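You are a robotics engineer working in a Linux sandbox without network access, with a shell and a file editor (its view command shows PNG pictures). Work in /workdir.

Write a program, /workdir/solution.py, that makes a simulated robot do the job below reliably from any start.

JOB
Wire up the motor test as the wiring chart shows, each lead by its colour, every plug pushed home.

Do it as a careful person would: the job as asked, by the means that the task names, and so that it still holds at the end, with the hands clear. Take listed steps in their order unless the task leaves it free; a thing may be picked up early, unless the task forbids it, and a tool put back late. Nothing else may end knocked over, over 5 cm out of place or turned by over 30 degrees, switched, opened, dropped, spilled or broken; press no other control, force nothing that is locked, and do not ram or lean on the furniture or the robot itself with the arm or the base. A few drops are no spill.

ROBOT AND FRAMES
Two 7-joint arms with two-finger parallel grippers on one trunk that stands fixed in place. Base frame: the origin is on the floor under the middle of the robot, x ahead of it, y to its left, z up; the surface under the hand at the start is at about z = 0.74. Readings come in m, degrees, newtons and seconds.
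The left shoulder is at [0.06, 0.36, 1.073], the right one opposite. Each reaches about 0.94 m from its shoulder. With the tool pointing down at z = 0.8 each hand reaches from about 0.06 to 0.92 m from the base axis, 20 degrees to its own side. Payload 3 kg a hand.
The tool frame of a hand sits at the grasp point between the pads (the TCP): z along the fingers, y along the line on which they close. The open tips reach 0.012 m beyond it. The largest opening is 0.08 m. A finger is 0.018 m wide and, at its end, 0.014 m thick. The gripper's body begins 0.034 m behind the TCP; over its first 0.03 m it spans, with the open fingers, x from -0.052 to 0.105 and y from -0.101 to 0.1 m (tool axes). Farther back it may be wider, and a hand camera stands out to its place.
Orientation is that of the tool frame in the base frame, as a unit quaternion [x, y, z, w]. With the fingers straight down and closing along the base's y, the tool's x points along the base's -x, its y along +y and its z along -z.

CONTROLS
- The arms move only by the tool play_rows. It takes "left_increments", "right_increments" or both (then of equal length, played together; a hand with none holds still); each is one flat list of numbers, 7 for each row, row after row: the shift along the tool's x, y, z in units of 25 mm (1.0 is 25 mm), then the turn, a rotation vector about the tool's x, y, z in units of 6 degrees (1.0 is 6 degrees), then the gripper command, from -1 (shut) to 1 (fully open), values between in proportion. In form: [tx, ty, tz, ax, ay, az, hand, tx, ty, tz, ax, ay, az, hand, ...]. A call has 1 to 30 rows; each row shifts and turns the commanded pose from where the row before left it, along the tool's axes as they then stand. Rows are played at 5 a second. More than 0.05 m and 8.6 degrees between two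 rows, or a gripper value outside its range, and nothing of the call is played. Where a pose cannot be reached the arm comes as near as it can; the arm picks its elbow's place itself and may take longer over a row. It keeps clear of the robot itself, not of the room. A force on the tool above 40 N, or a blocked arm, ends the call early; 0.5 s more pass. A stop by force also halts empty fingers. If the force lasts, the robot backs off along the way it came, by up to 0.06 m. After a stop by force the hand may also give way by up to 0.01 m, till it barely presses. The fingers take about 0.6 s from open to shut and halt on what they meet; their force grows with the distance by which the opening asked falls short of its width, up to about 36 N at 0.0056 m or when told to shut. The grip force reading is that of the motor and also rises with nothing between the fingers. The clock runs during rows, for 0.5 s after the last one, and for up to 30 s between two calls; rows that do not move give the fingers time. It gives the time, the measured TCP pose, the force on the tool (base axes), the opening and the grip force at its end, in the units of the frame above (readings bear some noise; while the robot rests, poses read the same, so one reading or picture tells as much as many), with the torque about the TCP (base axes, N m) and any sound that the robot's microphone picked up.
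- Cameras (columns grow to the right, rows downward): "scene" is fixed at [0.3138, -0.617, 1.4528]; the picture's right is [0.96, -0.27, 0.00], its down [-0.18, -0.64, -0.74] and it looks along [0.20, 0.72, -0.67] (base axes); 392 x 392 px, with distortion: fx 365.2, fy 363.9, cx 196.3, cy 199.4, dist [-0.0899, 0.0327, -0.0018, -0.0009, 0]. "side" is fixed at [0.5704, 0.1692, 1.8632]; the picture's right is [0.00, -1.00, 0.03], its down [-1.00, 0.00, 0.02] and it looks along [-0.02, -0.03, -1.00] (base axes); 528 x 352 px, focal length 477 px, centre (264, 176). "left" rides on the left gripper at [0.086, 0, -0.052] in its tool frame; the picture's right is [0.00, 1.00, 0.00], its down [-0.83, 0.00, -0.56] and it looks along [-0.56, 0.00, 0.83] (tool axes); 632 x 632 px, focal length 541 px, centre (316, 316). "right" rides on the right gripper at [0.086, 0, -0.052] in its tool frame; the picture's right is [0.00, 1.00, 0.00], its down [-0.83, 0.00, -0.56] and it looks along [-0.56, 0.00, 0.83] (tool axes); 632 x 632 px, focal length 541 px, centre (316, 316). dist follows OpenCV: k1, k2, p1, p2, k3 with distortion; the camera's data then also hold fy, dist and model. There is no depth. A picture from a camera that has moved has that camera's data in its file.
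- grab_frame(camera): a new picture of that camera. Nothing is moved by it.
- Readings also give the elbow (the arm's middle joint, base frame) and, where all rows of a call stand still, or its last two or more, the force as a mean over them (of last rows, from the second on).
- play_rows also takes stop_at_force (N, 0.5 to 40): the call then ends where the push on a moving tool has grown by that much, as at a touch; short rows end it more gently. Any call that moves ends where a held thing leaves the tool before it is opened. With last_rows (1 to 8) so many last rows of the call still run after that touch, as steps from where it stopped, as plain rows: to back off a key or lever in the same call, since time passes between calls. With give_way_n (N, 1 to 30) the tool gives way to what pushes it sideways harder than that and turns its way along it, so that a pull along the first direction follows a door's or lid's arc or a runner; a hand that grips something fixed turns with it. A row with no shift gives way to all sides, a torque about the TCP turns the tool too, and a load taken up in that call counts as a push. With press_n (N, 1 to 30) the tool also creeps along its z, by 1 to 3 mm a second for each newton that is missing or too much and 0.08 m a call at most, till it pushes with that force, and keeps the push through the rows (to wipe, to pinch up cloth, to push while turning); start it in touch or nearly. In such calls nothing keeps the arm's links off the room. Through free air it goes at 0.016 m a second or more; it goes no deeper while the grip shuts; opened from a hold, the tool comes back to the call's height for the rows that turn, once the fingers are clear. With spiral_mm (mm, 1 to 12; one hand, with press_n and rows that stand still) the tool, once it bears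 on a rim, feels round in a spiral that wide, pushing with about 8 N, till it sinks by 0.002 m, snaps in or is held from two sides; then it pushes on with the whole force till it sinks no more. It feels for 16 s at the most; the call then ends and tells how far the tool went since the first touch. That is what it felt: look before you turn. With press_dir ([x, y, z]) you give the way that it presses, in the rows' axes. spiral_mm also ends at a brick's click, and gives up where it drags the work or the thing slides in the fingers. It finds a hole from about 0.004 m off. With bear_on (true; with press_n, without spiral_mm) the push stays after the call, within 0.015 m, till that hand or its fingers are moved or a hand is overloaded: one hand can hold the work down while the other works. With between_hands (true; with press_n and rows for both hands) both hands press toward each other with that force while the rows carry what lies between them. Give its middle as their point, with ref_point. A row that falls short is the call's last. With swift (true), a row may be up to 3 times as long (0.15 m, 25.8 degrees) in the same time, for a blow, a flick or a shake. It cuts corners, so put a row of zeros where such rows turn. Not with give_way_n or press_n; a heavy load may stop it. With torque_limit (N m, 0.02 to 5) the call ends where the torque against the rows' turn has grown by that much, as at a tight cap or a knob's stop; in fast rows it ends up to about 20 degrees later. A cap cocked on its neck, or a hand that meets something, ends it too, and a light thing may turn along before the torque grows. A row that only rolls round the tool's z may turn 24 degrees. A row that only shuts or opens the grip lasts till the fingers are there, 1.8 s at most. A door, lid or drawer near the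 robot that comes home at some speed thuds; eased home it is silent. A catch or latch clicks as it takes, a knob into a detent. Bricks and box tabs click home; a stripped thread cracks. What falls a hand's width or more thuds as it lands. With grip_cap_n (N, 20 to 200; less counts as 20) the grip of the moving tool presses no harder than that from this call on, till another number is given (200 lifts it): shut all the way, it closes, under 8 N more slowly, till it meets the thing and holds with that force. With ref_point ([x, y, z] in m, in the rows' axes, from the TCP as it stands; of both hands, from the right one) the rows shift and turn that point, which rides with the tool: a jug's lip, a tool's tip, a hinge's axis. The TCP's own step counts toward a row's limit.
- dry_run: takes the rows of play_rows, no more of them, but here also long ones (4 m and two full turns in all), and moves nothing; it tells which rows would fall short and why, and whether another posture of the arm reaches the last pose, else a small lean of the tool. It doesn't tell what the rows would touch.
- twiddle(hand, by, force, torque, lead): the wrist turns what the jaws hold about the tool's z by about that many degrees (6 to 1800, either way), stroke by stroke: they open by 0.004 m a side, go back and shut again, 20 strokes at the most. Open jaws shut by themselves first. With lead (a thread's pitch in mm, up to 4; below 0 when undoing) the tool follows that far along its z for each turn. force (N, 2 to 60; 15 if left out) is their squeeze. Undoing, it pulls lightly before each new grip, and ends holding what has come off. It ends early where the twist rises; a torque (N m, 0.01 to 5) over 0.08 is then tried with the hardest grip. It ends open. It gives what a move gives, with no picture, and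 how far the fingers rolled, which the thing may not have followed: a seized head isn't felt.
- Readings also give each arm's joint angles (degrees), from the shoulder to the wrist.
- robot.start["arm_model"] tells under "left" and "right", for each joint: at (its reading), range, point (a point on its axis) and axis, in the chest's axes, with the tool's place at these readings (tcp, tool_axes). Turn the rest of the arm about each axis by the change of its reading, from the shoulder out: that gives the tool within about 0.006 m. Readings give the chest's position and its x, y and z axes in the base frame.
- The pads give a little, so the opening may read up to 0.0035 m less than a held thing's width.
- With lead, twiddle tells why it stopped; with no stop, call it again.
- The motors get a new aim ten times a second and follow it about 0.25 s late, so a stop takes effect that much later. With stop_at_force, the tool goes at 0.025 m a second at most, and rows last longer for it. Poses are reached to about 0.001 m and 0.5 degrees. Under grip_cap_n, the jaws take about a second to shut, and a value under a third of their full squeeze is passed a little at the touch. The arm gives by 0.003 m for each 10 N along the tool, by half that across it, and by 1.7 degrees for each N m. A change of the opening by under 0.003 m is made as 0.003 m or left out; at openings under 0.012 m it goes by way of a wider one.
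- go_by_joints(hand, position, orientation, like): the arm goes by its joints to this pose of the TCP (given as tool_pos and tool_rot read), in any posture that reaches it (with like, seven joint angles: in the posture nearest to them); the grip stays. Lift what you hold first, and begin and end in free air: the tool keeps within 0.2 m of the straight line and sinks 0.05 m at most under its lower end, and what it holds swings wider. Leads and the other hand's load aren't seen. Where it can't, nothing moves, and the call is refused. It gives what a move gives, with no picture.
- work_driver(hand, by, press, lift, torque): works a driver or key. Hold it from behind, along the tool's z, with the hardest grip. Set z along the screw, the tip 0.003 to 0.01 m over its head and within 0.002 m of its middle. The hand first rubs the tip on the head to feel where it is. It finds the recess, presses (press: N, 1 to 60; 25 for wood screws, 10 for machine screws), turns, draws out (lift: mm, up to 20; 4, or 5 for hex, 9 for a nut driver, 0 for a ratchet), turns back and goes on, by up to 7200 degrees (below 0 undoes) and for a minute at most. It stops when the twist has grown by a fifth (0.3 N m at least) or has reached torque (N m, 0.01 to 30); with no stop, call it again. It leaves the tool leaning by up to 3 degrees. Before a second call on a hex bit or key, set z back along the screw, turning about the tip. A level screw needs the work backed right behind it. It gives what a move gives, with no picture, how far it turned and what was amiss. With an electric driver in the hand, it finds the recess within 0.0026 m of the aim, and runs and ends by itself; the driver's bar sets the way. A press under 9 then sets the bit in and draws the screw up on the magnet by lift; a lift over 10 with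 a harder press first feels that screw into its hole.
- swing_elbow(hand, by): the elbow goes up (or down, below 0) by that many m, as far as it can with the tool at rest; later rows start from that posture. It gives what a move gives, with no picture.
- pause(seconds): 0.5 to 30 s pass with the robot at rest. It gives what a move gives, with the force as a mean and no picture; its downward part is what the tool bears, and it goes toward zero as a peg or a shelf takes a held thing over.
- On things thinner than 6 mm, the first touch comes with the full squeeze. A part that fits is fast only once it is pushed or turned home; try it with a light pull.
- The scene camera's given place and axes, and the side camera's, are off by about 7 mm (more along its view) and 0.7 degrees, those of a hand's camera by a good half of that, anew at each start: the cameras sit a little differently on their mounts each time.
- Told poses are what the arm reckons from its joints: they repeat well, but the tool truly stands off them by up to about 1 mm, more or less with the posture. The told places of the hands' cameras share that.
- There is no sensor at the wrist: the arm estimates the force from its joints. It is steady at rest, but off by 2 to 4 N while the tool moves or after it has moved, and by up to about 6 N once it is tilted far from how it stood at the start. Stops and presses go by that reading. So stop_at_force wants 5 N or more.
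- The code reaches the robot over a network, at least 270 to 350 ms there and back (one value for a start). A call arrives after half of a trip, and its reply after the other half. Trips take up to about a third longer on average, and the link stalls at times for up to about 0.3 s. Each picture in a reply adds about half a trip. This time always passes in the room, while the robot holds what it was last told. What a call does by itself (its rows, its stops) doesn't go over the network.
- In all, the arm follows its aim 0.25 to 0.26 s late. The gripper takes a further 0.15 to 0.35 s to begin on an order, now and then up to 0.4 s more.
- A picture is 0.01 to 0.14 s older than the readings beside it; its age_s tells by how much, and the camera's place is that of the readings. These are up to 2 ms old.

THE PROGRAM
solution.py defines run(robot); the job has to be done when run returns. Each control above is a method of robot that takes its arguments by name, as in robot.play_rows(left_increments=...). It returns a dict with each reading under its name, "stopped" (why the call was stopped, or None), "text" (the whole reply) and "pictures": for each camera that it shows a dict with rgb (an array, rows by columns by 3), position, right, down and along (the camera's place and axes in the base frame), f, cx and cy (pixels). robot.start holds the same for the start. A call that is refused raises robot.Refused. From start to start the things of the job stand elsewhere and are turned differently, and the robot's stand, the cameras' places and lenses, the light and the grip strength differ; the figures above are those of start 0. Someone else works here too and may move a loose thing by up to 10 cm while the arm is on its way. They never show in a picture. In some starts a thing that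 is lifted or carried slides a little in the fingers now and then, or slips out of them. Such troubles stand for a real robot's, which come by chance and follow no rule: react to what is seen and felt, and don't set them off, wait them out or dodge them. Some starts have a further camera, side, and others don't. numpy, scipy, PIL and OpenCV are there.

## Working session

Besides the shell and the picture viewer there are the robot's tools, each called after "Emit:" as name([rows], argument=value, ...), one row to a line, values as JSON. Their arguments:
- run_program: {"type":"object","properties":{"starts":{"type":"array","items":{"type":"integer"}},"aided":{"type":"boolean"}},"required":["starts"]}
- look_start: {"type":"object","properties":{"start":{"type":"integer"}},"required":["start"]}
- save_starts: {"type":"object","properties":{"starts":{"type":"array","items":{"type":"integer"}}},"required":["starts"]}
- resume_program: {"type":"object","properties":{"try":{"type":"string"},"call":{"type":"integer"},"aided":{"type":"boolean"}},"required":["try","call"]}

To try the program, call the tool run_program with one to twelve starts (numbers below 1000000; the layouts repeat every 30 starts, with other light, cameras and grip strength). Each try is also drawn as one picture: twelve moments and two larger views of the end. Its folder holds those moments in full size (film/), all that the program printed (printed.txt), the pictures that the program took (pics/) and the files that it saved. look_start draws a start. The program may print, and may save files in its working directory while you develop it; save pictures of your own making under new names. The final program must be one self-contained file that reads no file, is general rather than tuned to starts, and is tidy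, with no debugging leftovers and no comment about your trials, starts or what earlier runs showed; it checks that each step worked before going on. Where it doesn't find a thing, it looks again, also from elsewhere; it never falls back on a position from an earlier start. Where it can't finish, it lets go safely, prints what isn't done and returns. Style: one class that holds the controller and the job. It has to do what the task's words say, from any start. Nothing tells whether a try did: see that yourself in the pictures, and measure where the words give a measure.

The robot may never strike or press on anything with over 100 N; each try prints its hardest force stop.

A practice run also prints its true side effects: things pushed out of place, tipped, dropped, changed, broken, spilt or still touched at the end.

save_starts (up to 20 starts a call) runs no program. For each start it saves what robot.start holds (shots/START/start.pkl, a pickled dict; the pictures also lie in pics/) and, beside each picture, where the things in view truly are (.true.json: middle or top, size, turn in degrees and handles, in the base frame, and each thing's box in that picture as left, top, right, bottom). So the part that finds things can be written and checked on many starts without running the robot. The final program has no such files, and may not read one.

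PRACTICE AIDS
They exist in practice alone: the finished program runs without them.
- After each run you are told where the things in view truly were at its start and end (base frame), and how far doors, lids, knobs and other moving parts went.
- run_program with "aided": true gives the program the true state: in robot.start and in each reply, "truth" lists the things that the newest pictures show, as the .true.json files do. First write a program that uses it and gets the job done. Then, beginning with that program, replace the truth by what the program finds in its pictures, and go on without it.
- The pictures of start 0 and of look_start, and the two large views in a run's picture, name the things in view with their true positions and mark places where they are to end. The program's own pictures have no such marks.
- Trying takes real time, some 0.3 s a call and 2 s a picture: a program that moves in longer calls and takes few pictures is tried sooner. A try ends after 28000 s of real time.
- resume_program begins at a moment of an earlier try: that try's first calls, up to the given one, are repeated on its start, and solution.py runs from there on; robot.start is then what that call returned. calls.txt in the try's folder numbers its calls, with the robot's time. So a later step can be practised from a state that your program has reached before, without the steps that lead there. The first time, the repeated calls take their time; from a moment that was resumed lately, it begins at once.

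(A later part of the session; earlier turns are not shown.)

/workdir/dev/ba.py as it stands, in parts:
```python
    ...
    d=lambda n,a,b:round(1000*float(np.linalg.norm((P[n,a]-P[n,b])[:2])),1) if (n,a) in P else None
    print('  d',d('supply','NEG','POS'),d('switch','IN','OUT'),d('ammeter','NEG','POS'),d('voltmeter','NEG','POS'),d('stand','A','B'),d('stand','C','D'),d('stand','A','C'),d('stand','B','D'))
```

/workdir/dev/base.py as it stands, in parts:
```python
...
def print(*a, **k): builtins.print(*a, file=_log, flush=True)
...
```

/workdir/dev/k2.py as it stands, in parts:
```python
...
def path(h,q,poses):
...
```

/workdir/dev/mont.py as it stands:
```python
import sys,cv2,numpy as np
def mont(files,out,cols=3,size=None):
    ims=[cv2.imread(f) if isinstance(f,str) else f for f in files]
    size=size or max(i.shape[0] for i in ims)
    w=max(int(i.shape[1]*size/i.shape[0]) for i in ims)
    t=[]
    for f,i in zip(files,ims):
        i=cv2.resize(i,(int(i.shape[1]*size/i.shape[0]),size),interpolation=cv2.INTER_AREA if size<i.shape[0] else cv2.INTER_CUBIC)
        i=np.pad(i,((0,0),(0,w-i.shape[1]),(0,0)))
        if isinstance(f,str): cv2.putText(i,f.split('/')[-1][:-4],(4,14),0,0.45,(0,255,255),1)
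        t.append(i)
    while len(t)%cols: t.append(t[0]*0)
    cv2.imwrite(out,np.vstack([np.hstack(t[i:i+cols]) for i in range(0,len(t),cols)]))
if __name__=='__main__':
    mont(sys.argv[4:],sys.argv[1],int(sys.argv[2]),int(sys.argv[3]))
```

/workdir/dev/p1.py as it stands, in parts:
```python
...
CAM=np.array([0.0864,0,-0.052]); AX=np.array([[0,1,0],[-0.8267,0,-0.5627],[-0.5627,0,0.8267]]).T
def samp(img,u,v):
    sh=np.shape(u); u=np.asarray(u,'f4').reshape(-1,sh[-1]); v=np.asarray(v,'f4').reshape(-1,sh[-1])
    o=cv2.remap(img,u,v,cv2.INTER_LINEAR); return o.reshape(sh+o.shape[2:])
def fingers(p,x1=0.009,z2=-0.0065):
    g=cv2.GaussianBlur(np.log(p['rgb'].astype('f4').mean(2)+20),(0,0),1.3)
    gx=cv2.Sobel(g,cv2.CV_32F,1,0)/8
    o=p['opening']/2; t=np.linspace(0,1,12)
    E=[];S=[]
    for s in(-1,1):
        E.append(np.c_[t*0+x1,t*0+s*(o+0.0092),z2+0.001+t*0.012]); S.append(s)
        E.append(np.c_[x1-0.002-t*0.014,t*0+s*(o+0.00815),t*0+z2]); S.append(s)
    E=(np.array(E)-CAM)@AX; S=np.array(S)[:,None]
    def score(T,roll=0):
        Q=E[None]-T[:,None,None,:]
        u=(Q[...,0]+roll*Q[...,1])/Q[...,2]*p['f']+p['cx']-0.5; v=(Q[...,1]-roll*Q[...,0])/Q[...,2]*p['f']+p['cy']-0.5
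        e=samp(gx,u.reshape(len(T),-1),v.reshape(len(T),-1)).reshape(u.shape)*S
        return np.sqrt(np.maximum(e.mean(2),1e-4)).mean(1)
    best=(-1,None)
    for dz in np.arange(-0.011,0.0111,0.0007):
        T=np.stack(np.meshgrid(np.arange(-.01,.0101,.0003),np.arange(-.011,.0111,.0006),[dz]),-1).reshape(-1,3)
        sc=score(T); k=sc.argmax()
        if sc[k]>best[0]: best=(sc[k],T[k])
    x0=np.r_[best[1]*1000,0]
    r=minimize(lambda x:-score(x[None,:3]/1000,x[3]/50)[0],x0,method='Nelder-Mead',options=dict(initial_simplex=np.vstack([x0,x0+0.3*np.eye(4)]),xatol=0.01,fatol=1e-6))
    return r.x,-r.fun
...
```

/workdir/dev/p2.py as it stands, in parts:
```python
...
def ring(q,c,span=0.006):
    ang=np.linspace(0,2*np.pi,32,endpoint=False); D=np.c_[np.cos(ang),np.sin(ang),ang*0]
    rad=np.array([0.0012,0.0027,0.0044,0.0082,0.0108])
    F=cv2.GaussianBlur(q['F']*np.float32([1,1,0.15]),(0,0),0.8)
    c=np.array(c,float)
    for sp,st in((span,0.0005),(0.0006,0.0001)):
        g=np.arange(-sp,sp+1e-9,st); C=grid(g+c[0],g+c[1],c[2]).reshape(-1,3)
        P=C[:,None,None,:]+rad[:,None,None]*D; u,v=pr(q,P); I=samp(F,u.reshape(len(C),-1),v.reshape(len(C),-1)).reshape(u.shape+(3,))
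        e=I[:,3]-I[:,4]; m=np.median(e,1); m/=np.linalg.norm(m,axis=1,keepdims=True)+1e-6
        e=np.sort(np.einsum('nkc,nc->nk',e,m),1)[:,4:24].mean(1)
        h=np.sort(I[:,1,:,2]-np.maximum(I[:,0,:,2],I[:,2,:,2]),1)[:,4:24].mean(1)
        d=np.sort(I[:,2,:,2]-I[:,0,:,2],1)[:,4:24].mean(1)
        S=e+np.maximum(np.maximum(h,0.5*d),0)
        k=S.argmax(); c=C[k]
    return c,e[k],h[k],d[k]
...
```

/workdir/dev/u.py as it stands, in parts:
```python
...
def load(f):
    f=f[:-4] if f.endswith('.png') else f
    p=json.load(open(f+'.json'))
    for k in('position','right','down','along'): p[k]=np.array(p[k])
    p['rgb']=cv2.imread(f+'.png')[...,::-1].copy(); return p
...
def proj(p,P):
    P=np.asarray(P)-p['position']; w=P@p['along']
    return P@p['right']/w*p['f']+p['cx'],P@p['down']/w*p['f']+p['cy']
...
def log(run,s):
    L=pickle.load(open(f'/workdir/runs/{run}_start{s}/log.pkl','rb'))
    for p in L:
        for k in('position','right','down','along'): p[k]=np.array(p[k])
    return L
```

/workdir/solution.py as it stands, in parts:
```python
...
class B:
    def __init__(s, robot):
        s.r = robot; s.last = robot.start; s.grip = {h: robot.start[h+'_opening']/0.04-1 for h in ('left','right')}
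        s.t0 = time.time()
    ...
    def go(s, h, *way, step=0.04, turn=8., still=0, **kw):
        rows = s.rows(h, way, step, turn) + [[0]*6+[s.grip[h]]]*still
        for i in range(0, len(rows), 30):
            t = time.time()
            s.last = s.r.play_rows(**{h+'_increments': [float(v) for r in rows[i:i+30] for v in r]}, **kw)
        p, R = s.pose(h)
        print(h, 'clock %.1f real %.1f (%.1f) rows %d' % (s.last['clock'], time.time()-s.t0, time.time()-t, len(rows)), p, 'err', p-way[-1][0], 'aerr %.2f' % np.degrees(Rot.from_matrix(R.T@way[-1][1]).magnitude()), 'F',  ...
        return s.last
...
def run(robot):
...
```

```bash
cd /workdir; cat runs/012_start2/calls.txt | cut -c1-150; df -h . | tail -1; cat dev/k3.py; python3 - <<'E'
import json,glob,numpy as np,pickle
Z=[];
for s in range(30):
    zs=[]
    for f in glob.glob(f'shots/{s}/pics/*.true.json'):
        T=json.load(open(f)); T=T if isinstance(T,list) else T.get('things',T)
        zs+=[t['centre'][2] for t in T if 'plug' in t['name']]
    st=pickle.load(open(f'shots/{s}/start.pkl','rb'))
    print(s,min(zs),max(zs),st['chest position'],np.round(st['left_tool_pos'],2),np.round(st['right_tool_pos'],2),st['left_tool_rot'],list(st['pictures'])[-1][:2],end=' | ' if s%1 else '\n') if s%4==0 else None
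    Z+=zs
print(np.unique(Z,return_counts=True))
E
```

```text
1 1.9 s play_rows
2 2.3 s grab_frame
3 2.9 s grab_frame
4 5.9 s play_rows
5 6.3 s grab_frame
6 6.9 s grab_frame
7 9.9 s play_rows
8 10.2 s grab_frame
9 13.3 s play_rows
10 13.8 s grab_frame
11 14.3 s grab_frame
12 16.4 s play_rows
13 16.7 s grab_frame
14 17.3 s grab_frame
/dev/vda        252G  2.0G   80G   3% /
from k2 import *
pk,hd,s='right','left',-1
for x in (0.44,0.55):
  for t in (-0.3,-0.15,0,0.12,0.2):
      e=35;H=np.array([x,t,1.02]);R1=rz(s*90)@ry(e)@DOWN;Pf=R1@ry(90)
      R2=Pf@ry(160)
      a=path(pk,A[pk].at,[(H-R1@[0.014,0,0.0075],R1),(H-Pf[:,2]*0.021,Pf)])
      b=path(hd,A[hd].at,[(H-R2[:,2]*0.08,R2),(H-R2[:,2]*0.012,R2)])[1:]
      print(H,' | '.join('%.3f m%3.0f %s'%(x[0],x[1],x[4].round().astype(int)) for x in a+b))
for r,z in((0.3,0.755),(0.26,1.25),(0.68,1.24),(0.58,1.36),(0.8,0.8),(0.82,0.8),(0.8,0.92),(0.8,1.0)):
    a=path(pk,A[pk].at,[(np.array([0.06+r,-0.36,z]),DOWN)]); print(r,z,'%.3f m%3.0f %s'%(a[0][0],a[0][1],a[0][4].round().astype(int)))
0 0.746 0.746 [-0.0001, -0.0001, 1.073] [0.39 0.34 1.03] [ 0.41 -0.06  1.07] [-0.001, 1.0, 0.0, 0.0] si
4 0.746 0.746 [-0.0001, -0.0001, 1.0728] [0.49 0.36 0.99] [ 0.57 -0.12  1.03] [0.0, 1.0, 0.0, 0.001] si
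8 0.746 0.746 [-0.0001, 0.0002, 1.073] [0.58 0.33 1.03] [ 0.63 -0.18  1.  ] [0.001, 1.0, 0.0, 0.001] si
12 0.746 0.746 [0.0001, 0.0001, 1.0729] [0.57 0.32 1.02] [ 0.63 -0.2   1.08] [0.0, 1.0, 0.0, 0.0] si
16 0.746 0.746 [-0.0001, -0.0, 1.0731] [0.5  0.2  1.05] [ 0.55 -0.27  1.1 ] [0.001, 1.0, 0.0, -0.001] si
20 0.746 0.746 [0.0001, 0.0001, 1.073] [0.44 0.33 1.08] [ 0.62 -0.02  1.05] [-0.001, 1.0, 0.0, 0.0] si
24 0.746 0.746 [-0.0001, -0.0001, 1.073] [0.43 0.34 1.1 ] [ 0.61 -0.02  1.  ] [0.0, 1.0, 0.0, 0.0] si
28 0.746 0.746 [0.0002, -0.0, 1.0728] [0.48 0.35 1.09] [ 0.51 -0.13  1.05] [0.001, 1.0, 0.001, -0.001] si
(array([0.746]), array([1200]))
```

```bash
cd /workdir; cat > dev/c2.py <<'E'
from p1 import *
for s in range(10):
    L=log('012',s)
    out=''
    for i in(5,6):
        p=L[i]; x,sc=fingers(p); T=x[:3]/1000; roll=x[3]/50
        g=cv2.GaussianBlur(np.log(p['rgb'].astype('f4').mean(2)+20),(0,0),1.3); gy=cv2.Sobel(g,cv2.CV_32F,0,1)/8
        o=p['opening']/2
        zs=np.arange(0.004,0.014,0.0001)
        for sd in(-1,1):
            P=np.array([[[0.009,sd*(o+y),z] for y in np.linspace(0.002,0.008,10)] for z in zs]); Q=(P-CAM)@AX-T
            u=(Q[...,0]+roll*Q[...,1])/Q[...,2]*p['f']+p['cx']-0.5; v=(Q[...,1]-roll*Q[...,0])/Q[...,2]*p['f']+p['cy']-0.5
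            e=-samp(gy,u,v).mean(1); out+=' %.1f(%.2f)'%(zs[e.argmax()]*1000,e.max())
        out+=' f%.1f %s'%(p['f'],x.round(1))
    # exposure: same table patch in two views
    r=[]
    for a,b,P in((0,2,[0.36,0.36,0.74]),(1,3,[0.36,-0.22,0.74])):
        m=[]
        for k in(a,b):
            u,v=proj(L[k],P); m.append(np.median(L[k]['rgb'][int(v)-15:int(v)+15,int(u)-15:int(u)+15].sum(2)))
        r.append(m)
    print(s,out,np.array(r).ravel())
E
python3 dev/c2.py; python3 - <<'E'
import sys; sys.path.insert(0,'/workdir/dev')
from u import *
from mont import mont
ims=[]
for s in (0,3,7):
    p=log('012',s)[5]; ims.append(cv2.resize(p['rgb'][420:632,60:260,::-1],None,fx=2.2,fy=2.2,interpolation=cv2.INTER_CUBIC))
mont(ims,'/workdir/v/a.png',3)
E
```

```text
0  9.2(0.29) 8.5(0.23) f540.7 [-1.7 -1.2 -1.3 -0.1] 8.5(0.26) 11.3(0.20) f540.7 [ 0.5 -1.3 -3.2 -0.2] [295. 255. 333. 273.]
1  11.6(0.29) 8.6(0.30) f540.7 [-2.  -1.6  4.2 -0.1] 8.7(0.26) 8.4(0.39) f540.7 [ 6.2 -1.1  3.4  0.4] [413. 331. 389. 301.]
2  8.2(0.24) 8.1(0.25) f540.7 [ 2.1  3.5 -5.7  0. ] 8.4(0.29) 11.9(0.10) f540.7 [-0.1 -0.6 -0.4  0.1] [392. 338. 483. 390.]
3  12.7(0.09) 8.4(0.25) f540.7 [ 2.7 -0.   4.5  0.1] 8.5(0.20) 8.4(0.20) f540.7 [-2.6 -0.3 -3.4  0.1] [366. 333. 345. 298.]
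4  8.3(0.09) 8.4(0.23) f540.7 [-2.5  0.9  0.7 -0.1] 8.6(0.25) 8.2(0.10) f540.7 [-3.7 -1.6  0.7  0.5] [381. 301. 394. 320.]
5  8.5(0.23) 8.5(0.21) f540.7 [-1.4 -0.1  3.1  0.1] 8.4(0.24) 8.3(0.26) f540.7 [-0.5  0.6 -3.7  0.1] [418.  388.5 423.  358. ]
6  8.1(0.11) 8.2(0.26) f540.7 [ 3.   0.8 -6.2 -0.1] 8.4(0.22) 8.4(0.16) f540.7 [-2.   5.3  5.9 -0.2] [275. 266. 359. 315.]
7  8.4(0.24) 8.3(0.27) f540.7 [ 2.7  3.7  3.7 -0.5] 8.5(0.18) 8.3(0.10) f540.7 [ 0.2  0.2 -0.3  0.2] [292.5 266.  443.  351. ]
8  8.4(0.08) 8.2(0.22) f540.7 [ 4.9 -0.9 -3.   0. ] 8.3(0.26) 8.0(0.05) f540.7 [-1.1  3.4 -3.1  0. ] [360. 283. 312. 274.]
9  8.5(0.26) 8.4(0.18) f540.7 [-4.8 -4.9  2.1 -0. ] 8.4(0.25) 8.1(0.25) f540.7 [ 2.6  4.4 -2.4  0.4] [440.  425.  474.5 383. ]
```

View /workdir/v/a.png

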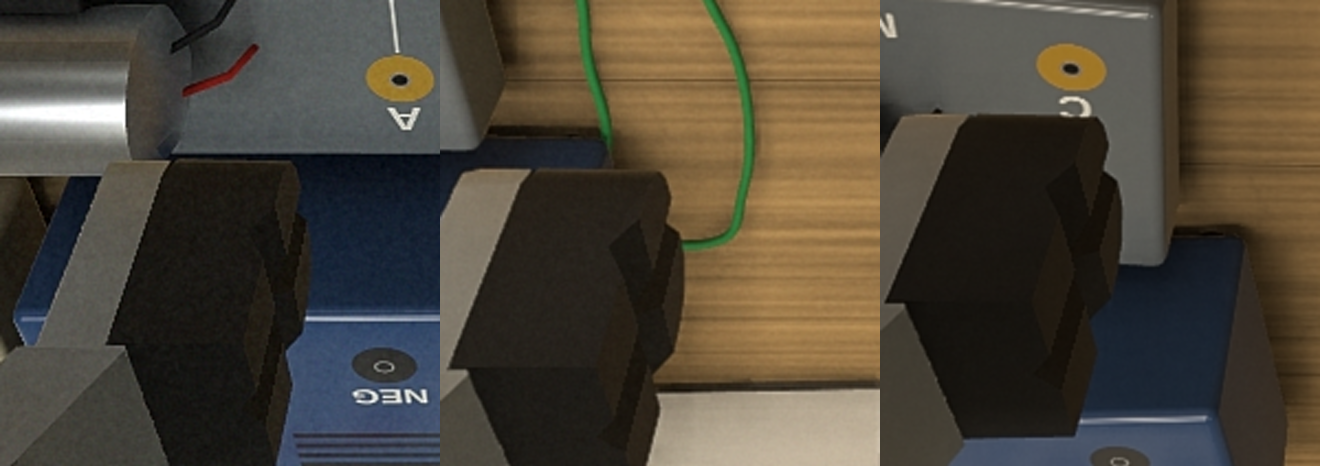

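```bash
cd /workdir; mkdir -p src; cat > src/a_head.py <<'E'
"""Wires up the motor test as its wiring chart shows.

The hand cameras find the boxes, the leads and the chart. Each plug is picked off the table across
its barrel, turned in the air till it points along the fingers (the other hand holds its pin
meanwhile), aimed at its socket by sight and touch, and pressed home.

Lengths are in metres, angles in degrees. A hand's attitude is (yaw, roll, tilt) from "fingers down,
camera toward the robot". A plug is placed by the middle of its barrel's front face and by its axis,
which points to the tip of the pin.
"""
from itertools import combinations, product
from types import SimpleNamespace as Thing

import cv2
import numpy as np
from scipy.optimize import least_squares, minimize
from scipy.spatial.transform import Rotation

SIDE = {"left": 1, "right": -1}
OTHER = {"left": "right", "right": "left"}
UP = np.array([0.0, 0.0, 1.0])
DOWN = np.diag([-1.0, 1.0, -1.0])
CAMERA_PLACE = np.array([0.0864, 0.0, -0.052])
CAMERA_AXIS = np.array([-0.5627, 0.0, 0.8267])
TABLE = 0.74
RADIUS, BARREL, PIN = 0.006, 0.028, 0.014
LYING = TABLE + RADIUS
CABLE = 0.43

# Colours as chroma, (r - g, g - b) / (r + g + b), once the table is balanced to WOOD_RGB.
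WOOD_RGB = np.array([1.25, 1.0, 0.675])
WOOD = np.array([0.082, 0.108])
LEADS = {"black": (0.02, 0.03), "red": (0.47, 0.045), "yellow": (0.105, 0.295),
         "blue": (-0.125, -0.215), "green": (-0.29, 0.245), "purple": (0.17, -0.21)}
# Paints of the boxes: chroma, and brightness as a share of the table's.
PAINTS = {"blue": (-0.13, -0.22, 0.6), "cream": (0.02, 0.07, 1.6), "black": (0.02, 0.03, 0.3),
          "brown": (0.17, 0.05, 0.5), "grey": (-0.015, 0.0, 0.95), "white": (0.015, 0.04, 1.7),
          "red": (0.47, 0.02, 0.8), "brass": (0.11, 0.24, 1.1)}
# Boxes in their own axes, x away from the reader. Areas are (x0, x1, y0, y1).
METER = dict(top=0.791, body=(-0.022, 0.1, -0.051, 0.051), humps=[],
             marks=[("white", (0.037, 0.097, -0.043, 0.043))],
             sockets={"NEG": (0, 0.028, "black"), "POS": (0, -0.028, "red")})
BOXES = {
    "supply": dict(top=0.811, paint="blue", body=(-0.025, 0.101, -0.069, 0.069),
                   humps=[(0.827, (0.045, 0.073, -0.052, -0.024))],
                   marks=[("black", (0.047, 0.071, -0.049, -0.027))],
                   sockets={"NEG": (0, 0.035, "black"), "POS": (0, -0.035, "red")}),
    "switch": dict(top=0.791, paint="cream", body=(-0.025, 0.082, -0.044, 0.044),
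                   humps=[(0.805, (0.036, 0.06, -0.016, 0.016))],
                   marks=[("black", (0.039, 0.057, -0.013, 0.013)),
                          ("red", (0.042, 0.057, -0.001, 0.01))],
                   sockets={"IN": (0, 0.024, "brass"), "OUT": (0, -0.024, "brass")}),
    "ammeter": dict(METER, paint="black"),
    "voltmeter": dict(METER, paint="brown"),
    "stand": dict(top=0.773, paint="grey", body=(-0.054, 0.064, -0.121, 0.121), marks=[],
                  humps=[(0.825, (-0.02, 0.031, -0.06, 0.045))],
                  sockets={"A": (0.03, 0.095, "brass"), "B": (0.03, -0.095, "brass"),
                           "C": (-0.03, 0.095, "brass"), "D": (-0.03, -0.095, "brass")}),
}
BACK_ROW = ["supply NEG", "supply POS", "switch IN", "switch OUT", "ammeter NEG", "ammeter POS"]


class Setback(Exception):
    """A step did not work."""


def unit(vector):
    return vector / (np.linalg.norm(vector, axis=-1, keepdims=True) + 1e-12)


def span(a, b):
    """Distance between two places as seen from above."""
    return float(np.hypot(a[0] - b[0], a[1] - b[1]))


def heading(angle):
    return np.array([np.cos(np.radians(angle)), np.sin(np.radians(angle)), 0.0])


def bearing(vector):
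    return float(np.degrees(np.arctan2(vector[1], vector[0])))


def wrap(angle):
    return (angle + 180) % 360 - 180


def turned(yaw, roll=0.0, tilt=0.0):
    return Rotation.from_euler("ZXY", [yaw, roll, tilt], degrees=True).as_matrix()


def tool_axes(attitude):
    return turned(*attitude) @ DOWN


def goal(place, attitude, opening=None, step=0.045):
    return Thing(place=np.array(place, float), attitude=np.array(attitude, float),
                 opening=opening, step=step)


def lattice(xs, ys, z=0.0):
    x, y = np.meshgrid(xs, ys, indexing="ij")
    return np.stack([x, y, np.full(x.shape, z)], -1)


def within(points, area):
    x, y = points[..., 0], points[..., 1]
    return (x > area[0]) & (x < area[1]) & (y > area[2]) & (y < area[3])


def pixels(view, points):
    local = (points - view.place) @ view.axes
    return local[..., :2] / np.maximum(local[..., 2:], 1e-3) * view.focal + view.centre


def on_plane(view, pixel, point, normal=UP):
    ray = view.axes @ np.append((np.asarray(pixel) - view.centre) / view.focal, 1.0)
    return view.place + ray * ((point - view.place) @ normal) / (ray @ normal)


def sample(image, where):
    """The image's values at pixel places of any shape; zero outside."""
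    flat = np.asarray(where, "f4").reshape(-1, 2)
    padded = np.pad(flat, ((0, -len(flat) % 1024), (0, 0))).reshape(-1, 1024, 2)
    values = cv2.remap(image, padded, None, cv2.INTER_LINEAR)
    return values.reshape((-1,) + image.shape[2:])[:len(flat)].reshape(
        np.shape(where)[:-1] + image.shape[2:])


def blur(image, sigma):
    return cv2.GaussianBlur(np.asarray(image, "f4"), (0, 0), sigma)


def peaks(score, count, apart):
    """Indices of the highest separate maxima."""
    score = score.copy()
    for _ in range(count):
        i, j = np.unravel_index(score.argmax(), score.shape)
        yield i, j
        score[max(i - apart, 0):i + apart, max(j - apart, 0):j + apart] = -np.inf


E
cat > src/b_motion.py <<'E'
class Wiring:
    """The controller of both arms, and the job."""

    def __init__(self, robot):
        self.robot = robot
        self.state = robot.start
        self.opening = {hand: self.width(hand) for hand in SIDE}
        self.cameras = {}
        self.boxes = {}
        self.chart = {}
        self.overview = []
        self.home = {}
        self.loose = {}
        self.held = {}
        self.bias = {hand: [] for hand in SIDE}

    # ------------------------------------------------------------------ moving

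    def place(self, hand):
        return np.array(self.state[hand + "_tool_pos"], float)

    def axes(self, hand):
        return Rotation.from_quat(self.state[hand + "_tool_rot"]).as_matrix()

    def attitude(self, hand):
        yaw, roll, tilt = Rotation.from_matrix(self.axes(hand) @ DOWN).as_euler("ZXY", degrees=True)
        return np.array([self.wrist_yaw(hand, yaw), roll, tilt])

    def width(self, hand):
        return self.state[hand + "_opening"]

    def force(self, hand):
        return np.array(self.state[hand + "_ft_force"], float)

    @staticmethod
    def wrist_yaw(hand, yaw):
        """The same yaw, counted the way round that the wrist can turn."""
        return SIDE[hand] * ((SIDE[hand] * yaw + 237.5) % 360 - 237.5)

    @staticmethod
    def shoulder(hand):
        return np.array([0.06, 0.36 * SIDE[hand], 1.073])

    def yaw_range(self, hand, place):
        """The inward yaws that the wrist allows with the fingers down."""
        swing = -SIDE[hand] * bearing(place - self.shoulder(hand))
        return max(-192 - swing, -232), min(102 - swing, 117)

    def reaches(self, hand, place, yaw=None):
        low, high = self.yaw_range(hand, place)
        return (0.3 < span(place, self.shoulder(hand)) < 0.795
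                and (yaw is None or low <= SIDE[hand] * self.wrist_yaw(hand, yaw) <= high))

    def row(self, hand, shift=(0, 0, 0), turn=(0, 0, 0)):
        return [*(np.asarray(shift) / 0.025), *(np.asarray(turn) / 6), self.opening[hand] / 0.04 - 1]

    def rows_to(self, hand, goals):
        place, attitude, axes, rows = self.place(hand), self.attitude(hand), self.axes(hand), []
        for target in goals:
            if target.opening is not None:
                self.opening[hand] = target.opening
            shift, turn = target.place - place, target.attitude - attitude
            angle = np.hypot(turn[0], turn[2]) + abs(turn[1])
            count = max(1, int(np.ceil(max(np.linalg.norm(shift) / target.step, angle / 8.3))))
            for k in range(1, count + 1):
                new = tool_axes(attitude + turn * k / count)
                rows.append(self.row(hand, axes.T @ shift / count,
                                     Rotation.from_matrix(axes.T @ new).as_rotvec(degrees=True)))
                axes = new
            place, attitude = target.place, target.attitude
        return rows

    def play(self, rows, settle=0, **options):
        """Plays the rows of one hand or both; tells whether all of them ran."""
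        count = max(len(some) for some in rows.values()) + settle
        rows = {hand: some + [self.row(hand)] * (count - len(some)) for hand, some in rows.items()}
        for first in range(0, count, 30):
            flat = {hand + "_increments": [float(v) for row in some[first:first + 30] for v in row]
                    for hand, some in rows.items()}
            try:
                self.state = self.robot.play_rows(**flat, **options)
            except self.robot.Refused as refusal:
                raise Setback(f"a move was refused: {refusal}") from None
            if self.state["stopped"]:
                note("STOP", self.state["stopped"][:260])  #D
                return False
        return True

    def move(self, plan, settle=0, **options):
        """Takes each hand in the plan through its goals; tells whether all arrived."""
        ran = self.play({hand: self.rows_to(hand, goals) for hand, goals in plan.items()},
                        settle, **options)
        for hand, goals in plan.items():  #D
            note("   move", hand, goals[-1].place, goals[-1].attitude.round(), "err", ((self.place(hand) - goals[-1].place) * 1000).round(1), "F", self.force(hand), "w", self.width(hand), "q", np.round(self.state[hand + "_joint angles"]).astype(int))  #D
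        return ran and all(self.is_at(hand, goals[-1]) for hand, goals in plan.items())

    def is_at(self, hand, target):
        return (np.linalg.norm(self.place(hand) - target.place) < 0.012
                and np.abs(self.attitude(hand) - target.attitude).max() < 3)

    def must_move(self, plan, settle=0):
        if not self.move(plan, settle):
            raise Setback("an arm did not get where it was sent")

    def set_fingers(self, hand, opening):
        self.opening[hand] = opening
        self.play({hand: [self.row(hand)] * 2})
        if opening == 0 and self.state[hand + "_grasp_force"] < 15:
            self.play({hand: [self.row(hand)] * 3})
        note("   fingers", hand, opening, self.width(hand), self.state[hand + "_grasp_force"])  #D
        return self.width(hand)

    def aloft(self, hand, target, height=0.97):
        """Goals that take a hand up, over and down to the target."""
        here, goals = self.place(hand), []
        if span(here, target.place) > 0.03 or np.abs(self.attitude(hand) - target.attitude).max() > 15:
            if here[2] < height - 0.02:
                goals.append(goal([*here[:2], height], self.attitude(hand)))
            if target.place[2] < height:
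                goals.append(goal([*target.place[:2], height], target.attitude, target.opening))
        return goals + [target]

    def parking(self, hand):
        """Goals that take a hand out of the other one's way."""
        return self.aloft(hand, goal([0.42, 0.46 * SIDE[hand], 1.1], self.attitude(hand)), 1.0)

    @staticmethod
    def viewpoint(point, distance, yaw=0.0, tilt=22.0, opening=0.044):
        axes = tool_axes((yaw, 0, tilt))
        return goal(point - axes @ (CAMERA_AXIS * distance + CAMERA_PLACE), (yaw, 0, tilt), opening)

E
cat > src/c_vision.py <<'E'
    # ------------------------------------------------------------------ seeing

    def snapshot(self, hand):
        picture = self.robot.grab_frame(camera=hand)["pictures"][hand]
        return Thing(hand=hand, rgb=picture["rgb"].astype("f4"), focal=picture["f"],
                     centre=np.array([picture["cx"], picture["cy"]]) - 0.5,
                     place=np.array(picture["position"], float),
                     axes=np.array([picture[key] for key in ("right", "down", "along")], float).T,
                     tool=self.place(hand), tool_axes=self.axes(hand), width=self.width(hand))

    def calibrate(self, shots):
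        """Finds a hand camera's colour cast, and from the pads' edges its true place on the hand."""
        shot = shots[0]
        grey = blur(np.mean([np.log(s.rgb.mean(2) + 20) for s in shots], 0), 1.3)
        across, down = cv2.Sobel(grey, cv2.CV_32F, 1, 0) / 8, cv2.Sobel(grey, cv2.CV_32F, 0, 1) / 8
        half, edges = np.mean([s.width for s in shots]) / 2, []
        for side in (-1, 1):
            for start, end, slope in (((0.009, 0.0092, -0.0055), (0.009, 0.0092, 0.0065), side * across),
                                      ((0.007, 0.00815, -0.0065), (-0.007, 0.00815, -0.0065), side * across),
                                      ((0.009, 0.002, 0.0084), (0.009, 0.008, 0.0084), -0.5 * down)):
                points = (np.linspace(start, end, 10) + [0, half, 0]) * [1, side, 1]
                edges.append(((points @ shot.tool_axes.T + shot.tool - shot.place) @ shot.axes, slope))

        def match(shifts, roll=0.0):
            total = 0
            for points, slope in edges:
                local = (points - shifts[:, None]) @ turned(roll)
                found = sample(slope, local[..., :2] / local[..., 2:] * shot.focal + shot.centre)
                total = total + np.sqrt(np.maximum(found.mean(1), 1e-4))
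            return total / len(edges)

        shifts = np.concatenate([lattice(np.arange(-0.012, 0.012, 0.0003), np.arange(-0.013, 0.013, 0.0004),
                                         depth).reshape(-1, 3) for depth in np.arange(-0.018, 0.018, 0.0007)])
        first = np.append(shifts[match(shifts).argmax()] * 1000, 0)
        best = minimize(lambda x: -match(x[None, :3] / 1000, x[3])[0], first, method="Nelder-Mead",
                        options=dict(initial_simplex=np.vstack([first, first + 0.3 * np.eye(4)]),
                                     xatol=0.01, fatol=1e-6))
        table = np.median(np.concatenate([s.rgb[20:300:4, ::4].reshape(-1, 3) for s in shots]), 0)
        gain = WOOD_RGB / table
        gain /= gain.mean()
        note("calibrate", shot.hand, best.x.round(2), round(-best.fun, 2), gain.round(2), table)  #D
        return Thing(shift=best.x[:3] / 1000, roll=best.x[3], gain=gain.astype("f4"),
                     level=float(table @ gain + 18), quality=-best.fun)

    def develop(self, shot):
        """Adds the true camera pose, chroma and brightness, and a mask of the own fingers."""
        camera = self.cameras[shot.hand]
        view = Thing(**vars(shot))
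        view.place, view.axes = shot.place + shot.axes @ camera.shift, shot.axes @ turned(camera.roll)
        view.rgb = shot.rgb * camera.gain + 6
        soft = blur(view.rgb, 0.7)
        total = soft.sum(2)
        chroma = -np.diff(soft, axis=2) / total[..., None]
        wooden = np.linalg.norm(chroma - WOOD, axis=2) < 0.035
        level = np.median(total[wooden]) if wooden.mean() > 0.15 else 0.8 * camera.level
        view.tones = np.dstack([chroma, np.log(total / level)]).astype("f4")
        view.free = np.ones(total.shape, "f4")
        for side in (-1, 1):
            corners = np.array([(x, side * (shot.width / 2 + y), z) for x in (-0.0095, 0.0095) for y, z in (
                (-0.0005, 0.011), (0.013, 0.011), (-0.0005, -0.008), (0.018, -0.008), (0.012, -0.034),
                (0.036, -0.034))]) @ shot.tool_axes.T + shot.tool
            cv2.fillConvexPoly(view.free, cv2.convexHull(pixels(view, corners).astype("i4")), 0.0)
        view.shares = {}
        return view

    def look(self, hand):
        return self.develop(self.snapshot(hand))

    @staticmethod
    def share(view, colour):
        """How much each pixel looks like a lead of this colour, from 0 to 1."""
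        if colour not in view.shares:
            way = np.array(LEADS[colour]) - WOOD
            length = np.linalg.norm(way)
            offset = view.tones[..., :2] - WOOD
            along, beside = offset @ way / length ** 2, offset @ [-way[1], way[0]] / length
            share = np.clip((along - 0.3) / 0.4, 0, 1) * np.exp(-0.5 * (beside / 0.07) ** 2)
            if colour == "black":
                share *= np.clip((2.2 - along) / 0.5, 0, 1) * np.clip((-0.35 - view.tones[..., 2]) / 0.35, 0, 1)
            view.shares[colour] = share.astype("f4")
        return view.shares[colour]

    @staticmethod
    def find_ring(view, guess, reach=0.006):
        """The middle of the socket ring near the guess, and how clear it is."""
        circle = np.array([heading(angle) for angle in range(0, 360, 12)])
        rings = np.array([0.0012, 0.0027, 0.0044, 0.0082, 0.0108])[:, None, None] * circle
        tones = view.tones * np.float32([1, 1, 0.15])
        centre = np.array(guess, float)
        for radius, pitch in ((reach, 0.0005), (0.0006, 0.0001)):
            steps = np.arange(-radius, radius + 1e-9, pitch)
            centres = (lattice(steps, steps) + centre).reshape(-1, 3)
            where = pixels(view, centres[:, None, None] + rings)
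            seen = sample(tones, where)
            valid = sample(view.free, where[:, 4]) > 0.99

            def typical(values):
                return np.sort(values * valid, 1)[:, 5:24].mean(1)

            step = seen[:, 3] - seen[:, 4]
            outline = typical(np.einsum("nkc,nc->nk", step, unit(np.median(step, 1))))
            hole, rim, face = seen[:, 0, :, 2], seen[:, 1, :, 2], seen[:, 2, :, 2]
            core = np.maximum(typical(rim - np.maximum(hole, face)), 0.5 * typical(face - hole))
            score = outline + np.maximum(core, 0)
            centre = centres[score.argmax()]
        return centre, float(score.max())

    def socket(self, name):
        box, label = name.split()
        return self.on_box(self.boxes[box], *BOXES[box]["sockets"][label][:2])

    @staticmethod
    def on_box(box, x, y):
        return box.place + turned(box.yaw) @ [x, y, 0]

    def find_box(self, name, views):
        """Matches a painted plan of the box to the views, then sets it by its socket rings."""
        model, pitch = BOXES[name], 0.002
        x0, x1, y0, y1 = model["body"]
        plan = lattice(np.arange(x0 + 0.004, x1 - 0.002, pitch), np.arange(y0 + 0.004, y1 - 0.002, pitch))
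        weights = np.float32([1, 1, 0.02 if name == "stand" else 0.08])
        tone = {key: np.float32([a, b, np.log(c)]) * weights for key, (a, b, c) in PAINTS.items()}
        painted = np.zeros(plan.shape, "f4") + tone[model["paint"]]
        for paint, area in model["marks"]:
            painted[within(plan, area)] = tone[paint]
        for x, y, paint in model["sockets"].values():
            painted[np.linalg.norm(plan - [x, y, 0], axis=2) < 0.0095] = tone[paint]
        painted = blur(painted, 0.8)

        steps, middle = np.arange(-0.44, 0.44, pitch), np.array([0.63, 0.05, model["top"]])
        mosaic, cover = 0, 1e-6
        for view in views:
            where = pixels(view, lattice(steps, steps) + middle)
            weight = sample(view.free, where)[..., None] * np.exp(
                -((where - view.centre) ** 2).sum(2, keepdims=True) / 150 ** 2) * 1e4
            mosaic, cover = mosaic + weight * sample(blur(view.tones * weights, 1.5), where), cover + weight
        mosaic, guesses = (mosaic / cover).astype("f4"), []
        for yaw in range(-36, 37, 3):
            image = sample(mosaic, ((lattice(steps, steps) @ turned(yaw).T)[..., 1::-1] - steps[0]) / pitch)
            score = cv2.matchTemplate(image, painted, cv2.TM_CCOEFF_NORMED)
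            mean = cv2.boxFilter(image[..., :2], -1, plan.shape[1::-1], anchor=(0, 0))
            score -= 3 * np.linalg.norm(mean - painted[..., :2].mean((0, 1)), axis=2)[:len(score), :score.shape[1]]
            for i, j in peaks(score, 2, 15):
                place = middle + turned(yaw) @ ([steps[i], steps[j], 0] - plan[0, 0])
                guesses.append(Thing(name=name, place=place, yaw=yaw, score=float(score[i, j])))
        rivals = []
        for guess in sorted(guesses, key=lambda g: -g.score):
            if len(rivals) < 3 and all(span(guess.place, rival.place) > 0.012 for rival in rivals):
                rivals.append(guess)
        for rival in rivals:
            rival.score += 2 * min(self.set_by_rings(rival, views), 0.2)
        note("box", name, [(r.place[:2].round(3), round(r.yaw), round(r.score, 2)) for r in rivals])  #D
        best = max(rivals, key=lambda r: r.score)
        return best if best.score > 0.5 else None

    def set_by_rings(self, box, views):
        """Shifts and turns a box onto the rings of its empty sockets; gives their mean clearness."""
        planned, found, scores = [], [], []
        for label, (x, y, _) in BOXES[box.name]["sockets"].items():
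            if f"{box.name} {label}" not in self.home:
                guess = self.on_box(box, x, y)
                rings = [self.find_ring(view, guess) for view in views
                         if sample(view.free, pixels(view, guess)) > 0.99]
                centre, score = max(rings, key=lambda ring: ring[1], default=(guess, 0.0))
                scores.append(score)
                if score > 0.05:
                    planned.append([x, y, 0])
                    found.append(centre)
        if len(found) > 1:
            a, b = np.array(planned) - np.mean(planned, 0), np.array(found) - np.mean(found, 0)
            box.yaw = bearing([(a * b).sum(), np.cross(a, b)[:, 2].sum()])
        if found:
            box.place = np.mean(found, 0) - turned(box.yaw) @ np.mean(planned, 0)
        return float(np.mean(scores)) if scores else 0.1

    def read_chart(self, view, foot):
        """Pairs the terminals by the colours of their dots on the chart, which leans near foot."""
        size = view.focal / np.linalg.norm(view.place - foot)
        paper = ((np.linalg.norm(view.tones[..., :2] - PAINTS["white"][:2], axis=2) < 0.05)
                 & (view.tones[..., 2] > np.percentile(view.tones[..., 2], 95) - 0.55)).astype("u1")
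        _, labels, stats, _ = cv2.connectedComponentsWithStats(cv2.morphologyEx(
            cv2.morphologyEx(paper * (view.free > 0), cv2.MORPH_CLOSE, np.ones((5, 5))),
            cv2.MORPH_OPEN, np.ones((5, 5))))
        if len(stats) < 2:
            return {}
        sheet = np.zeros(paper.shape, "f4")
        cv2.fillConvexPoly(sheet, cv2.convexHull(cv2.findNonZero(
            (labels == 1 + stats[1:, cv2.CC_STAT_AREA].argmax()).astype("u1"))), 1.0)
        steps = np.arange(-16, 17) / size
        radius = np.linalg.norm(lattice(steps, steps), axis=2)
        disc, halo = (radius < 0.0042).astype("f4"), ((radius > 0.008) & (radius < 0.012)).astype("f4")
        around = cv2.filter2D(paper.astype("f4"), -1, halo / halo.sum())
        white = np.median(view.tones[(sheet > 0) & (paper > 0)], 0)
        ink = np.clip((white[2] - 0.6 - view.tones[..., 2]) / 0.4, 0, 1) * (
            np.linalg.norm(view.tones[..., :2] - white[:2], axis=2) < 0.08)
        hues = {colour: unit(np.array(chroma) - white[:2]) for colour, chroma in LEADS.items() if colour != "black"}
        tint = view.tones[..., :2] - white[:2]
        dots = []
        for colour in LEADS:
            dyed = ink if colour == "black" else np.clip(
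                np.linalg.norm(tint, axis=2) / 0.08 - 0.7, 0, 1) * (unit(tint) @ hues[colour] > 0.9)
            score = cv2.filter2D(dyed.astype("f4"), -1, disc / disc.sum()) * np.minimum(around / 0.6, 1) * sheet
            for i, j in peaks(score, 2, int(0.015 * size)):
                dots.append(Thing(colour=colour, score=score[i, j], place=on_plane(
                    view, (j, i), foot, unit(np.array([-1.0, 0.0, 0.6])))))
        note("dots", [(d.colour[:3], round(float(d.score), 2)) for d in dots])  #D
        if min(dot.score for dot in dots) < 0.6:
            return {}

        def misfit(row):
            places = np.array([dot.place for dot in row])
            return np.linalg.svd(places - places.mean(0))[1][1]

        back = sorted(min(combinations(dots, 6), key=misfit), key=lambda dot: -dot.place[1])
        along = unit(back[-1].place - back[0].place)
        front = sorted((dot for dot in dots if all(dot is not b for b in back)), key=lambda dot: dot.place @ along)

        def depth(dot):
            return np.linalg.norm(np.cross(dot.place - back[0].place, along))

        if misfit(back) > 0.008 or min(depth(dot) for dot in front) < 0.025:
            return {}
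        order = back + sorted(front[:2], key=depth) + sorted(front[2:4], key=depth) + front[4:]
        names = BACK_ROW + ["stand A", "stand C", "stand B", "stand D", "voltmeter NEG", "voltmeter POS"]
        return {colour: [name for name, dot in zip(names, order) if dot.colour == colour] for colour in LEADS}

    def find_plugs(self, view, colour, height=LYING, near=None, reach=0.33):
        """The plugs of a colour that lie flat at this height, the clearest first."""
        pitch = 0.0015
        middle = on_plane(view, view.centre, height * UP) if near is None else np.array([*near[:2], height])
        steps = np.arange(-reach, reach, pitch)
        floor = lattice(steps, steps) + middle
        where = pixels(view, floor)
        image = sample(self.share(view, colour) * view.free, where)
        unseen = 1 - sample(view.free, where)
        window = np.arange(-24, 25) * pitch
        best, angles = np.zeros(image.shape, "f4"), np.zeros(image.shape)
        for angle in range(0, 360, 10):
            local = lattice(window, window) @ turned(angle)
            x, y = local[..., 0], np.abs(local[..., 1])

            def mean(source, mask):
                return cv2.filter2D(source, -1, mask.astype("f4") / mask.sum(), borderType=cv2.BORDER_CONSTANT)

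            barrel = mean(image, (np.abs(x) < 0.013) & (y < 0.0048))
            flanks = mean(image + 0.5 * unseen, (np.abs(x) < 0.018) & (y > 0.008) & (y < 0.012))
            front = mean(image + 0.5 * unseen, (x > 0.018) & (x < 0.026) & (y < 0.006))
            neck = mean(image, (x < -0.016) & (x > -0.028) & (y < 0.002))
            shoulders = mean(image, (x < -0.021) & (x > -0.03) & (y > 0.0045) & (y < 0.008))
            score = (barrel - flanks) * (1 - 0.8 * front) * (1 - 0.7 * shoulders) * (0.5 + 0.5 * neck)
            angles[score > best] = angle
            best = np.maximum(best, score)
        return [Thing(colour=colour, score=float(best[i, j]), axis=heading(angles[i, j]),
                      front=floor[i, j] + heading(angles[i, j]) * BARREL / 2)
                for i, j in peaks(best, 4, 8) if best[i, j] > 0.3]

    def outline(self, view, front, axis):
        """Places on a barrel's outline, and the same a hair further out."""
        eye = view.place - front
        toward = unit(eye - axis * (eye @ axis))
        aside = np.cross(axis, toward)
        lean = np.degrees(np.arccos(RADIUS / (eye @ toward)))
        facing = 180 if eye @ axis > 0 else 0
        spots = [(-length, side * lean, 0) for side in (-1, 1) for length in np.linspace(0.001, 0.027, 14)]
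        spots += [(0, facing + side * angle, 1) for side in (-1, 1) for angle in (8, 20, 28, 36, 44, 52, 60, 68)
                  if angle > 25 or not facing]
        spots += [(-BARREL, 180 - facing + side * angle, -1) for side in (-1, 1) for angle in (50, 58, 66)]
        along, angle, end = np.array(spots).T
        radial = np.outer(np.cos(np.radians(angle)), toward) + np.outer(np.sin(np.radians(angle)), aside)
        points = front + np.outer(along, axis) + RADIUS * radial
        tangent = np.where(end[:, None] == 0, axis, np.cross(axis, radial))
        outward = np.where(end[:, None] == 0, radial, np.outer(end, axis))
        where = pixels(view, points)
        normal = unit(pixels(view, points + 1e-4 * tangent) - where)[:, ::-1] * [1, -1]
        normal *= np.sign(((pixels(view, points + 1e-4 * outward) - where) * normal).sum(1))[:, None]
        return where, normal, end

    def fit_plug(self, views, plug, frame, leeway):
        """Fits a barrel to the edges in the views.

        The first axis of the frame lies along the plug; leeway gives the expected errors of the
        guess: shifts along the frame's axes (mm), then turns about its second and third (degrees).
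        """
        leeway = np.array(leeway, float)

        def posed(x):
            turn = Rotation.from_rotvec(frame @ [0, x[3], x[4]], degrees=True)
            axis = turn.apply(plug.axis)
            return plug.front + frame @ x[:3] / 1000 + (axis - plug.axis) * BARREL / 2, axis

        x, support, ends = np.zeros(5), 0.0, 0.0
        for scope in (0.004, 0.002, 0.0008):
            found = []
            for view in views:
                where, normal, end = self.outline(view, *posed(x))
                scale = view.focal / np.linalg.norm(view.place - plug.front)
                offsets = np.arange(-scope * scale - 2, scope * scale + 2.01, 0.5)
                line = where[:, None] + offsets[:, None] * normal[:, None]
                colours = sample(np.sqrt(view.rgb), line)
                contrast = np.linalg.norm(sample(np.sqrt(view.rgb), line + 1.2 * normal[:, None])
                                          - sample(np.sqrt(view.rgb), line - 1.2 * normal[:, None]), axis=2)
                share = self.share(view, plug.colour)
                inside = sample(share, line - 3 * normal[:, None])
                outside = sample(share, line + 3 * normal[:, None])
                merit = blur(np.minimum(contrast, 2 + 0.2 * contrast) * np.clip(inside - outside + 0.1, 0, 0.5)
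                             * (colours[..., 0] > 0), 0.01) * np.exp(-0.5 * (offsets / (scope * scale + 2)) ** 2)
                rough = offsets[merit.argmax(1)]
                weight = (contrast * np.exp(-0.5 * ((offsets - rough[:, None]) / 1.5) ** 2)) ** 4 + 1e-9
                offset = (weight * offsets).sum(1) / weight.sum(1)
                trust = np.clip((merit.max(1) - 0.15) / 0.4, 0, 1)
                found.append((view, where + offset[:, None] * normal, normal, trust, end))

            def misses(x):
                return [((self.outline(view, *posed(x))[0] - edge) * normal).sum(1)
                        for view, edge, normal, _, _ in found]

            def residuals(x):
                soft = np.concatenate(misses(x)) / 0.7
                soft = np.sign(soft) * np.sqrt(2 * np.log1p(soft ** 2 / 2))
                return np.append(0.6 * soft * np.concatenate([f[3] for f in found]), x / leeway)

            if len({len(self.outline(view, *posed(x))[0]) for view in views[:1]}) and found:
                x = least_squares(residuals, x, diff_step=None, x_scale=leeway, max_nfev=20).x
        agree = np.concatenate([f[3] * (np.abs(miss) < 1.5) for f, miss in zip(found, misses(x))])
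        end = np.concatenate([f[4] for f in found])
        front, axis = posed(x)
        return Thing(colour=plug.colour, front=front, axis=axis, change=x, score=getattr(plug, "score", 0),
                     sides=float(agree[end == 0].mean()), face=float(agree[end == 1].mean()))

E
cat > src/z_dev.py <<'E'
import os, pickle, time, builtins  #D
np.set_printoptions(precision=4, suppress=True, linewidth=250)  #D
_LOG = open("log.txt", "a") if "/runs/" in os.getcwd() else None  #D
_TAPE = [None]  #D
def note(*a):  #D
    t = _TAPE[0]  #D
    s = " ".join(str(x) for x in a).replace("array", "").replace("np.float64", "").replace("np.float32", "")  #D
    builtins.print(("%3d %4.0f " % (t.n, t.clock) if t else "") + s, file=_LOG, flush=True)  #D
class Tape:  #D
    def __init__(s, robot, replay=None, upto=0):  #D
        s.r, s.n, s.clock, s.upto, s.truth = robot, 0, 0, upto, None  #D
        s.Refused = robot.Refused if robot else KeyError  #D
        s.old = []  #D
        if replay:  #D
            f = open(replay + "/tape.pkl", "rb")  #D
            try:  #D
                while len(s.old) <= upto: s.old.append(pickle.load(f))  #D
            except EOFError: pass  #D
        s.out = open("tape.pkl", "wb") if robot else None  #D
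        s.start = s.keep("start", {}, None if replay else robot.start)  #D
        _TAPE[0] = s  #D
    def keep(s, name, kw, reply):  #D
        if reply is None:  #D
            name0, kw, packed = s.old[s.n]  #D
            assert name0 == name, (s.n, name0, name)  #D
            reply = packed if isinstance(packed, str) else dict(packed, pictures={k: dict(p, rgb=cv2.imdecode(p["rgb"], 1)) for k, p in packed.get("pictures", {}).items()})  #D
        else:  #D
            packed = reply if isinstance(reply, str) else dict(reply, pictures={k: dict(p, rgb=cv2.imencode(".png", p["rgb"])[1]) for k, p in (reply.get("pictures") or {}).items()})  #D
        if s.out: pickle.dump((name, kw, packed), s.out); s.out.flush()  #D
        if isinstance(reply, str): raise s.Refused(reply)  #D
        s.clock = reply.get("clock", s.clock) or s.clock; s.truth = reply.get("truth", s.truth)  #D
        return reply  #D
    def __getattr__(s, name):  #D
        def call(**kw):  #D
            s.n += 1  #D
            if s.n <= s.upto and s.n < len(s.old): return s.keep(name, kw, None)  #D
            if s.r is None: raise SystemExit("end of tape")  #D
            try: reply = getattr(s.r, name)(**kw)  #D
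            except s.Refused as e: reply = str(e)  #D
            return s.keep(name, kw, reply)  #D
        return call  #D
def true_plugs(colour):  #D
    t = _TAPE[0]  #D
    return [(x["centre"], x["yaw"] - 90, x["tilt"]) for x in (t and t.truth or []) if x["name"] == colour + " plug"]  #D
E
cat > build.py <<'E'
import sys,glob,re
mode=sys.argv[1] if len(sys.argv)>1 else 'dev'
src=''.join(open(f).read() for f in sorted(glob.glob('/workdir/src/*.py')))
if mode=='final':
    src=''.join(l for l in src.splitlines(True) if not l.rstrip().endswith('#D')).rstrip()+'\n'
else:
    rep='%r, %d'%('/workdir/runs/'+sys.argv[2],int(sys.argv[3])) if len(sys.argv)>3 else 'None'
    src+='\ndef run(robot):\n    try: Wiring(Tape(robot, %s)).%s()\n    except Exception:\n        import traceback; note(traceback.format_exc()); raise\n'%(rep,'survey' if mode=='survey' else 'work')
open('/workdir/dev/sol.py','w').write(src)
if mode!='lib': open('/workdir/solution.py','w').write(src)
compile(src,'s','exec'); print(len(src.splitlines()),'lines')
E
python3 build.py lib
cat > dev/t1.py <<'E'
import sys; sys.path.insert(0,'/workdir/dev')
from sol import *
import u
def shot(p):
    return Thing(hand=p['hand'],rgb=p['rgb'].astype('f4'),focal=p['f'],centre=np.array([p['cx'],p['cy']])-0.5,place=p['position'],axes=np.array([p[k] for k in('right','down','along')]).T,tool=p['tool'][0],tool_axes=p['tool'][1],width=p['opening'])
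class R: start={'left_opening':0.08,'right_opening':0.08}
for s in range(int(sys.argv[1]),int(sys.argv[2])):
    L=u.log('012',s); S=[shot(p) for p in L]; w=Wiring(R); t=time.time()
    for h,i in(('left',5),('right',6)):
        w.cameras[h]=w.calibrate([S[i]]); tb=np.median(np.concatenate([x.rgb[20:300:4,::4].reshape(-1,3) for x in (S[i-5],S[i-3])]),0); g=WOOD_RGB/tb; g/=g.mean(); w.cameras[h].gain=g.astype('f4')
    V=[w.develop(x) for x in S[:5]]; t1=time.time()
    for n in BOXES: w.boxes[n]=w.find_box(n,V[2:4])
    t2=time.time()
    print(w.read_chart(V[4],np.array([0.88,0.1,0.87])))
    t3=time.time()
    for v,p in list(zip(V,L))[:2]:
        for c in LEADS:
            T=[(np.array(x['centre']),x['yaw']-90) for x in p['truth'] if x['name']==c+' plug']
            o=''
            for g in w.find_plugs(v,c):
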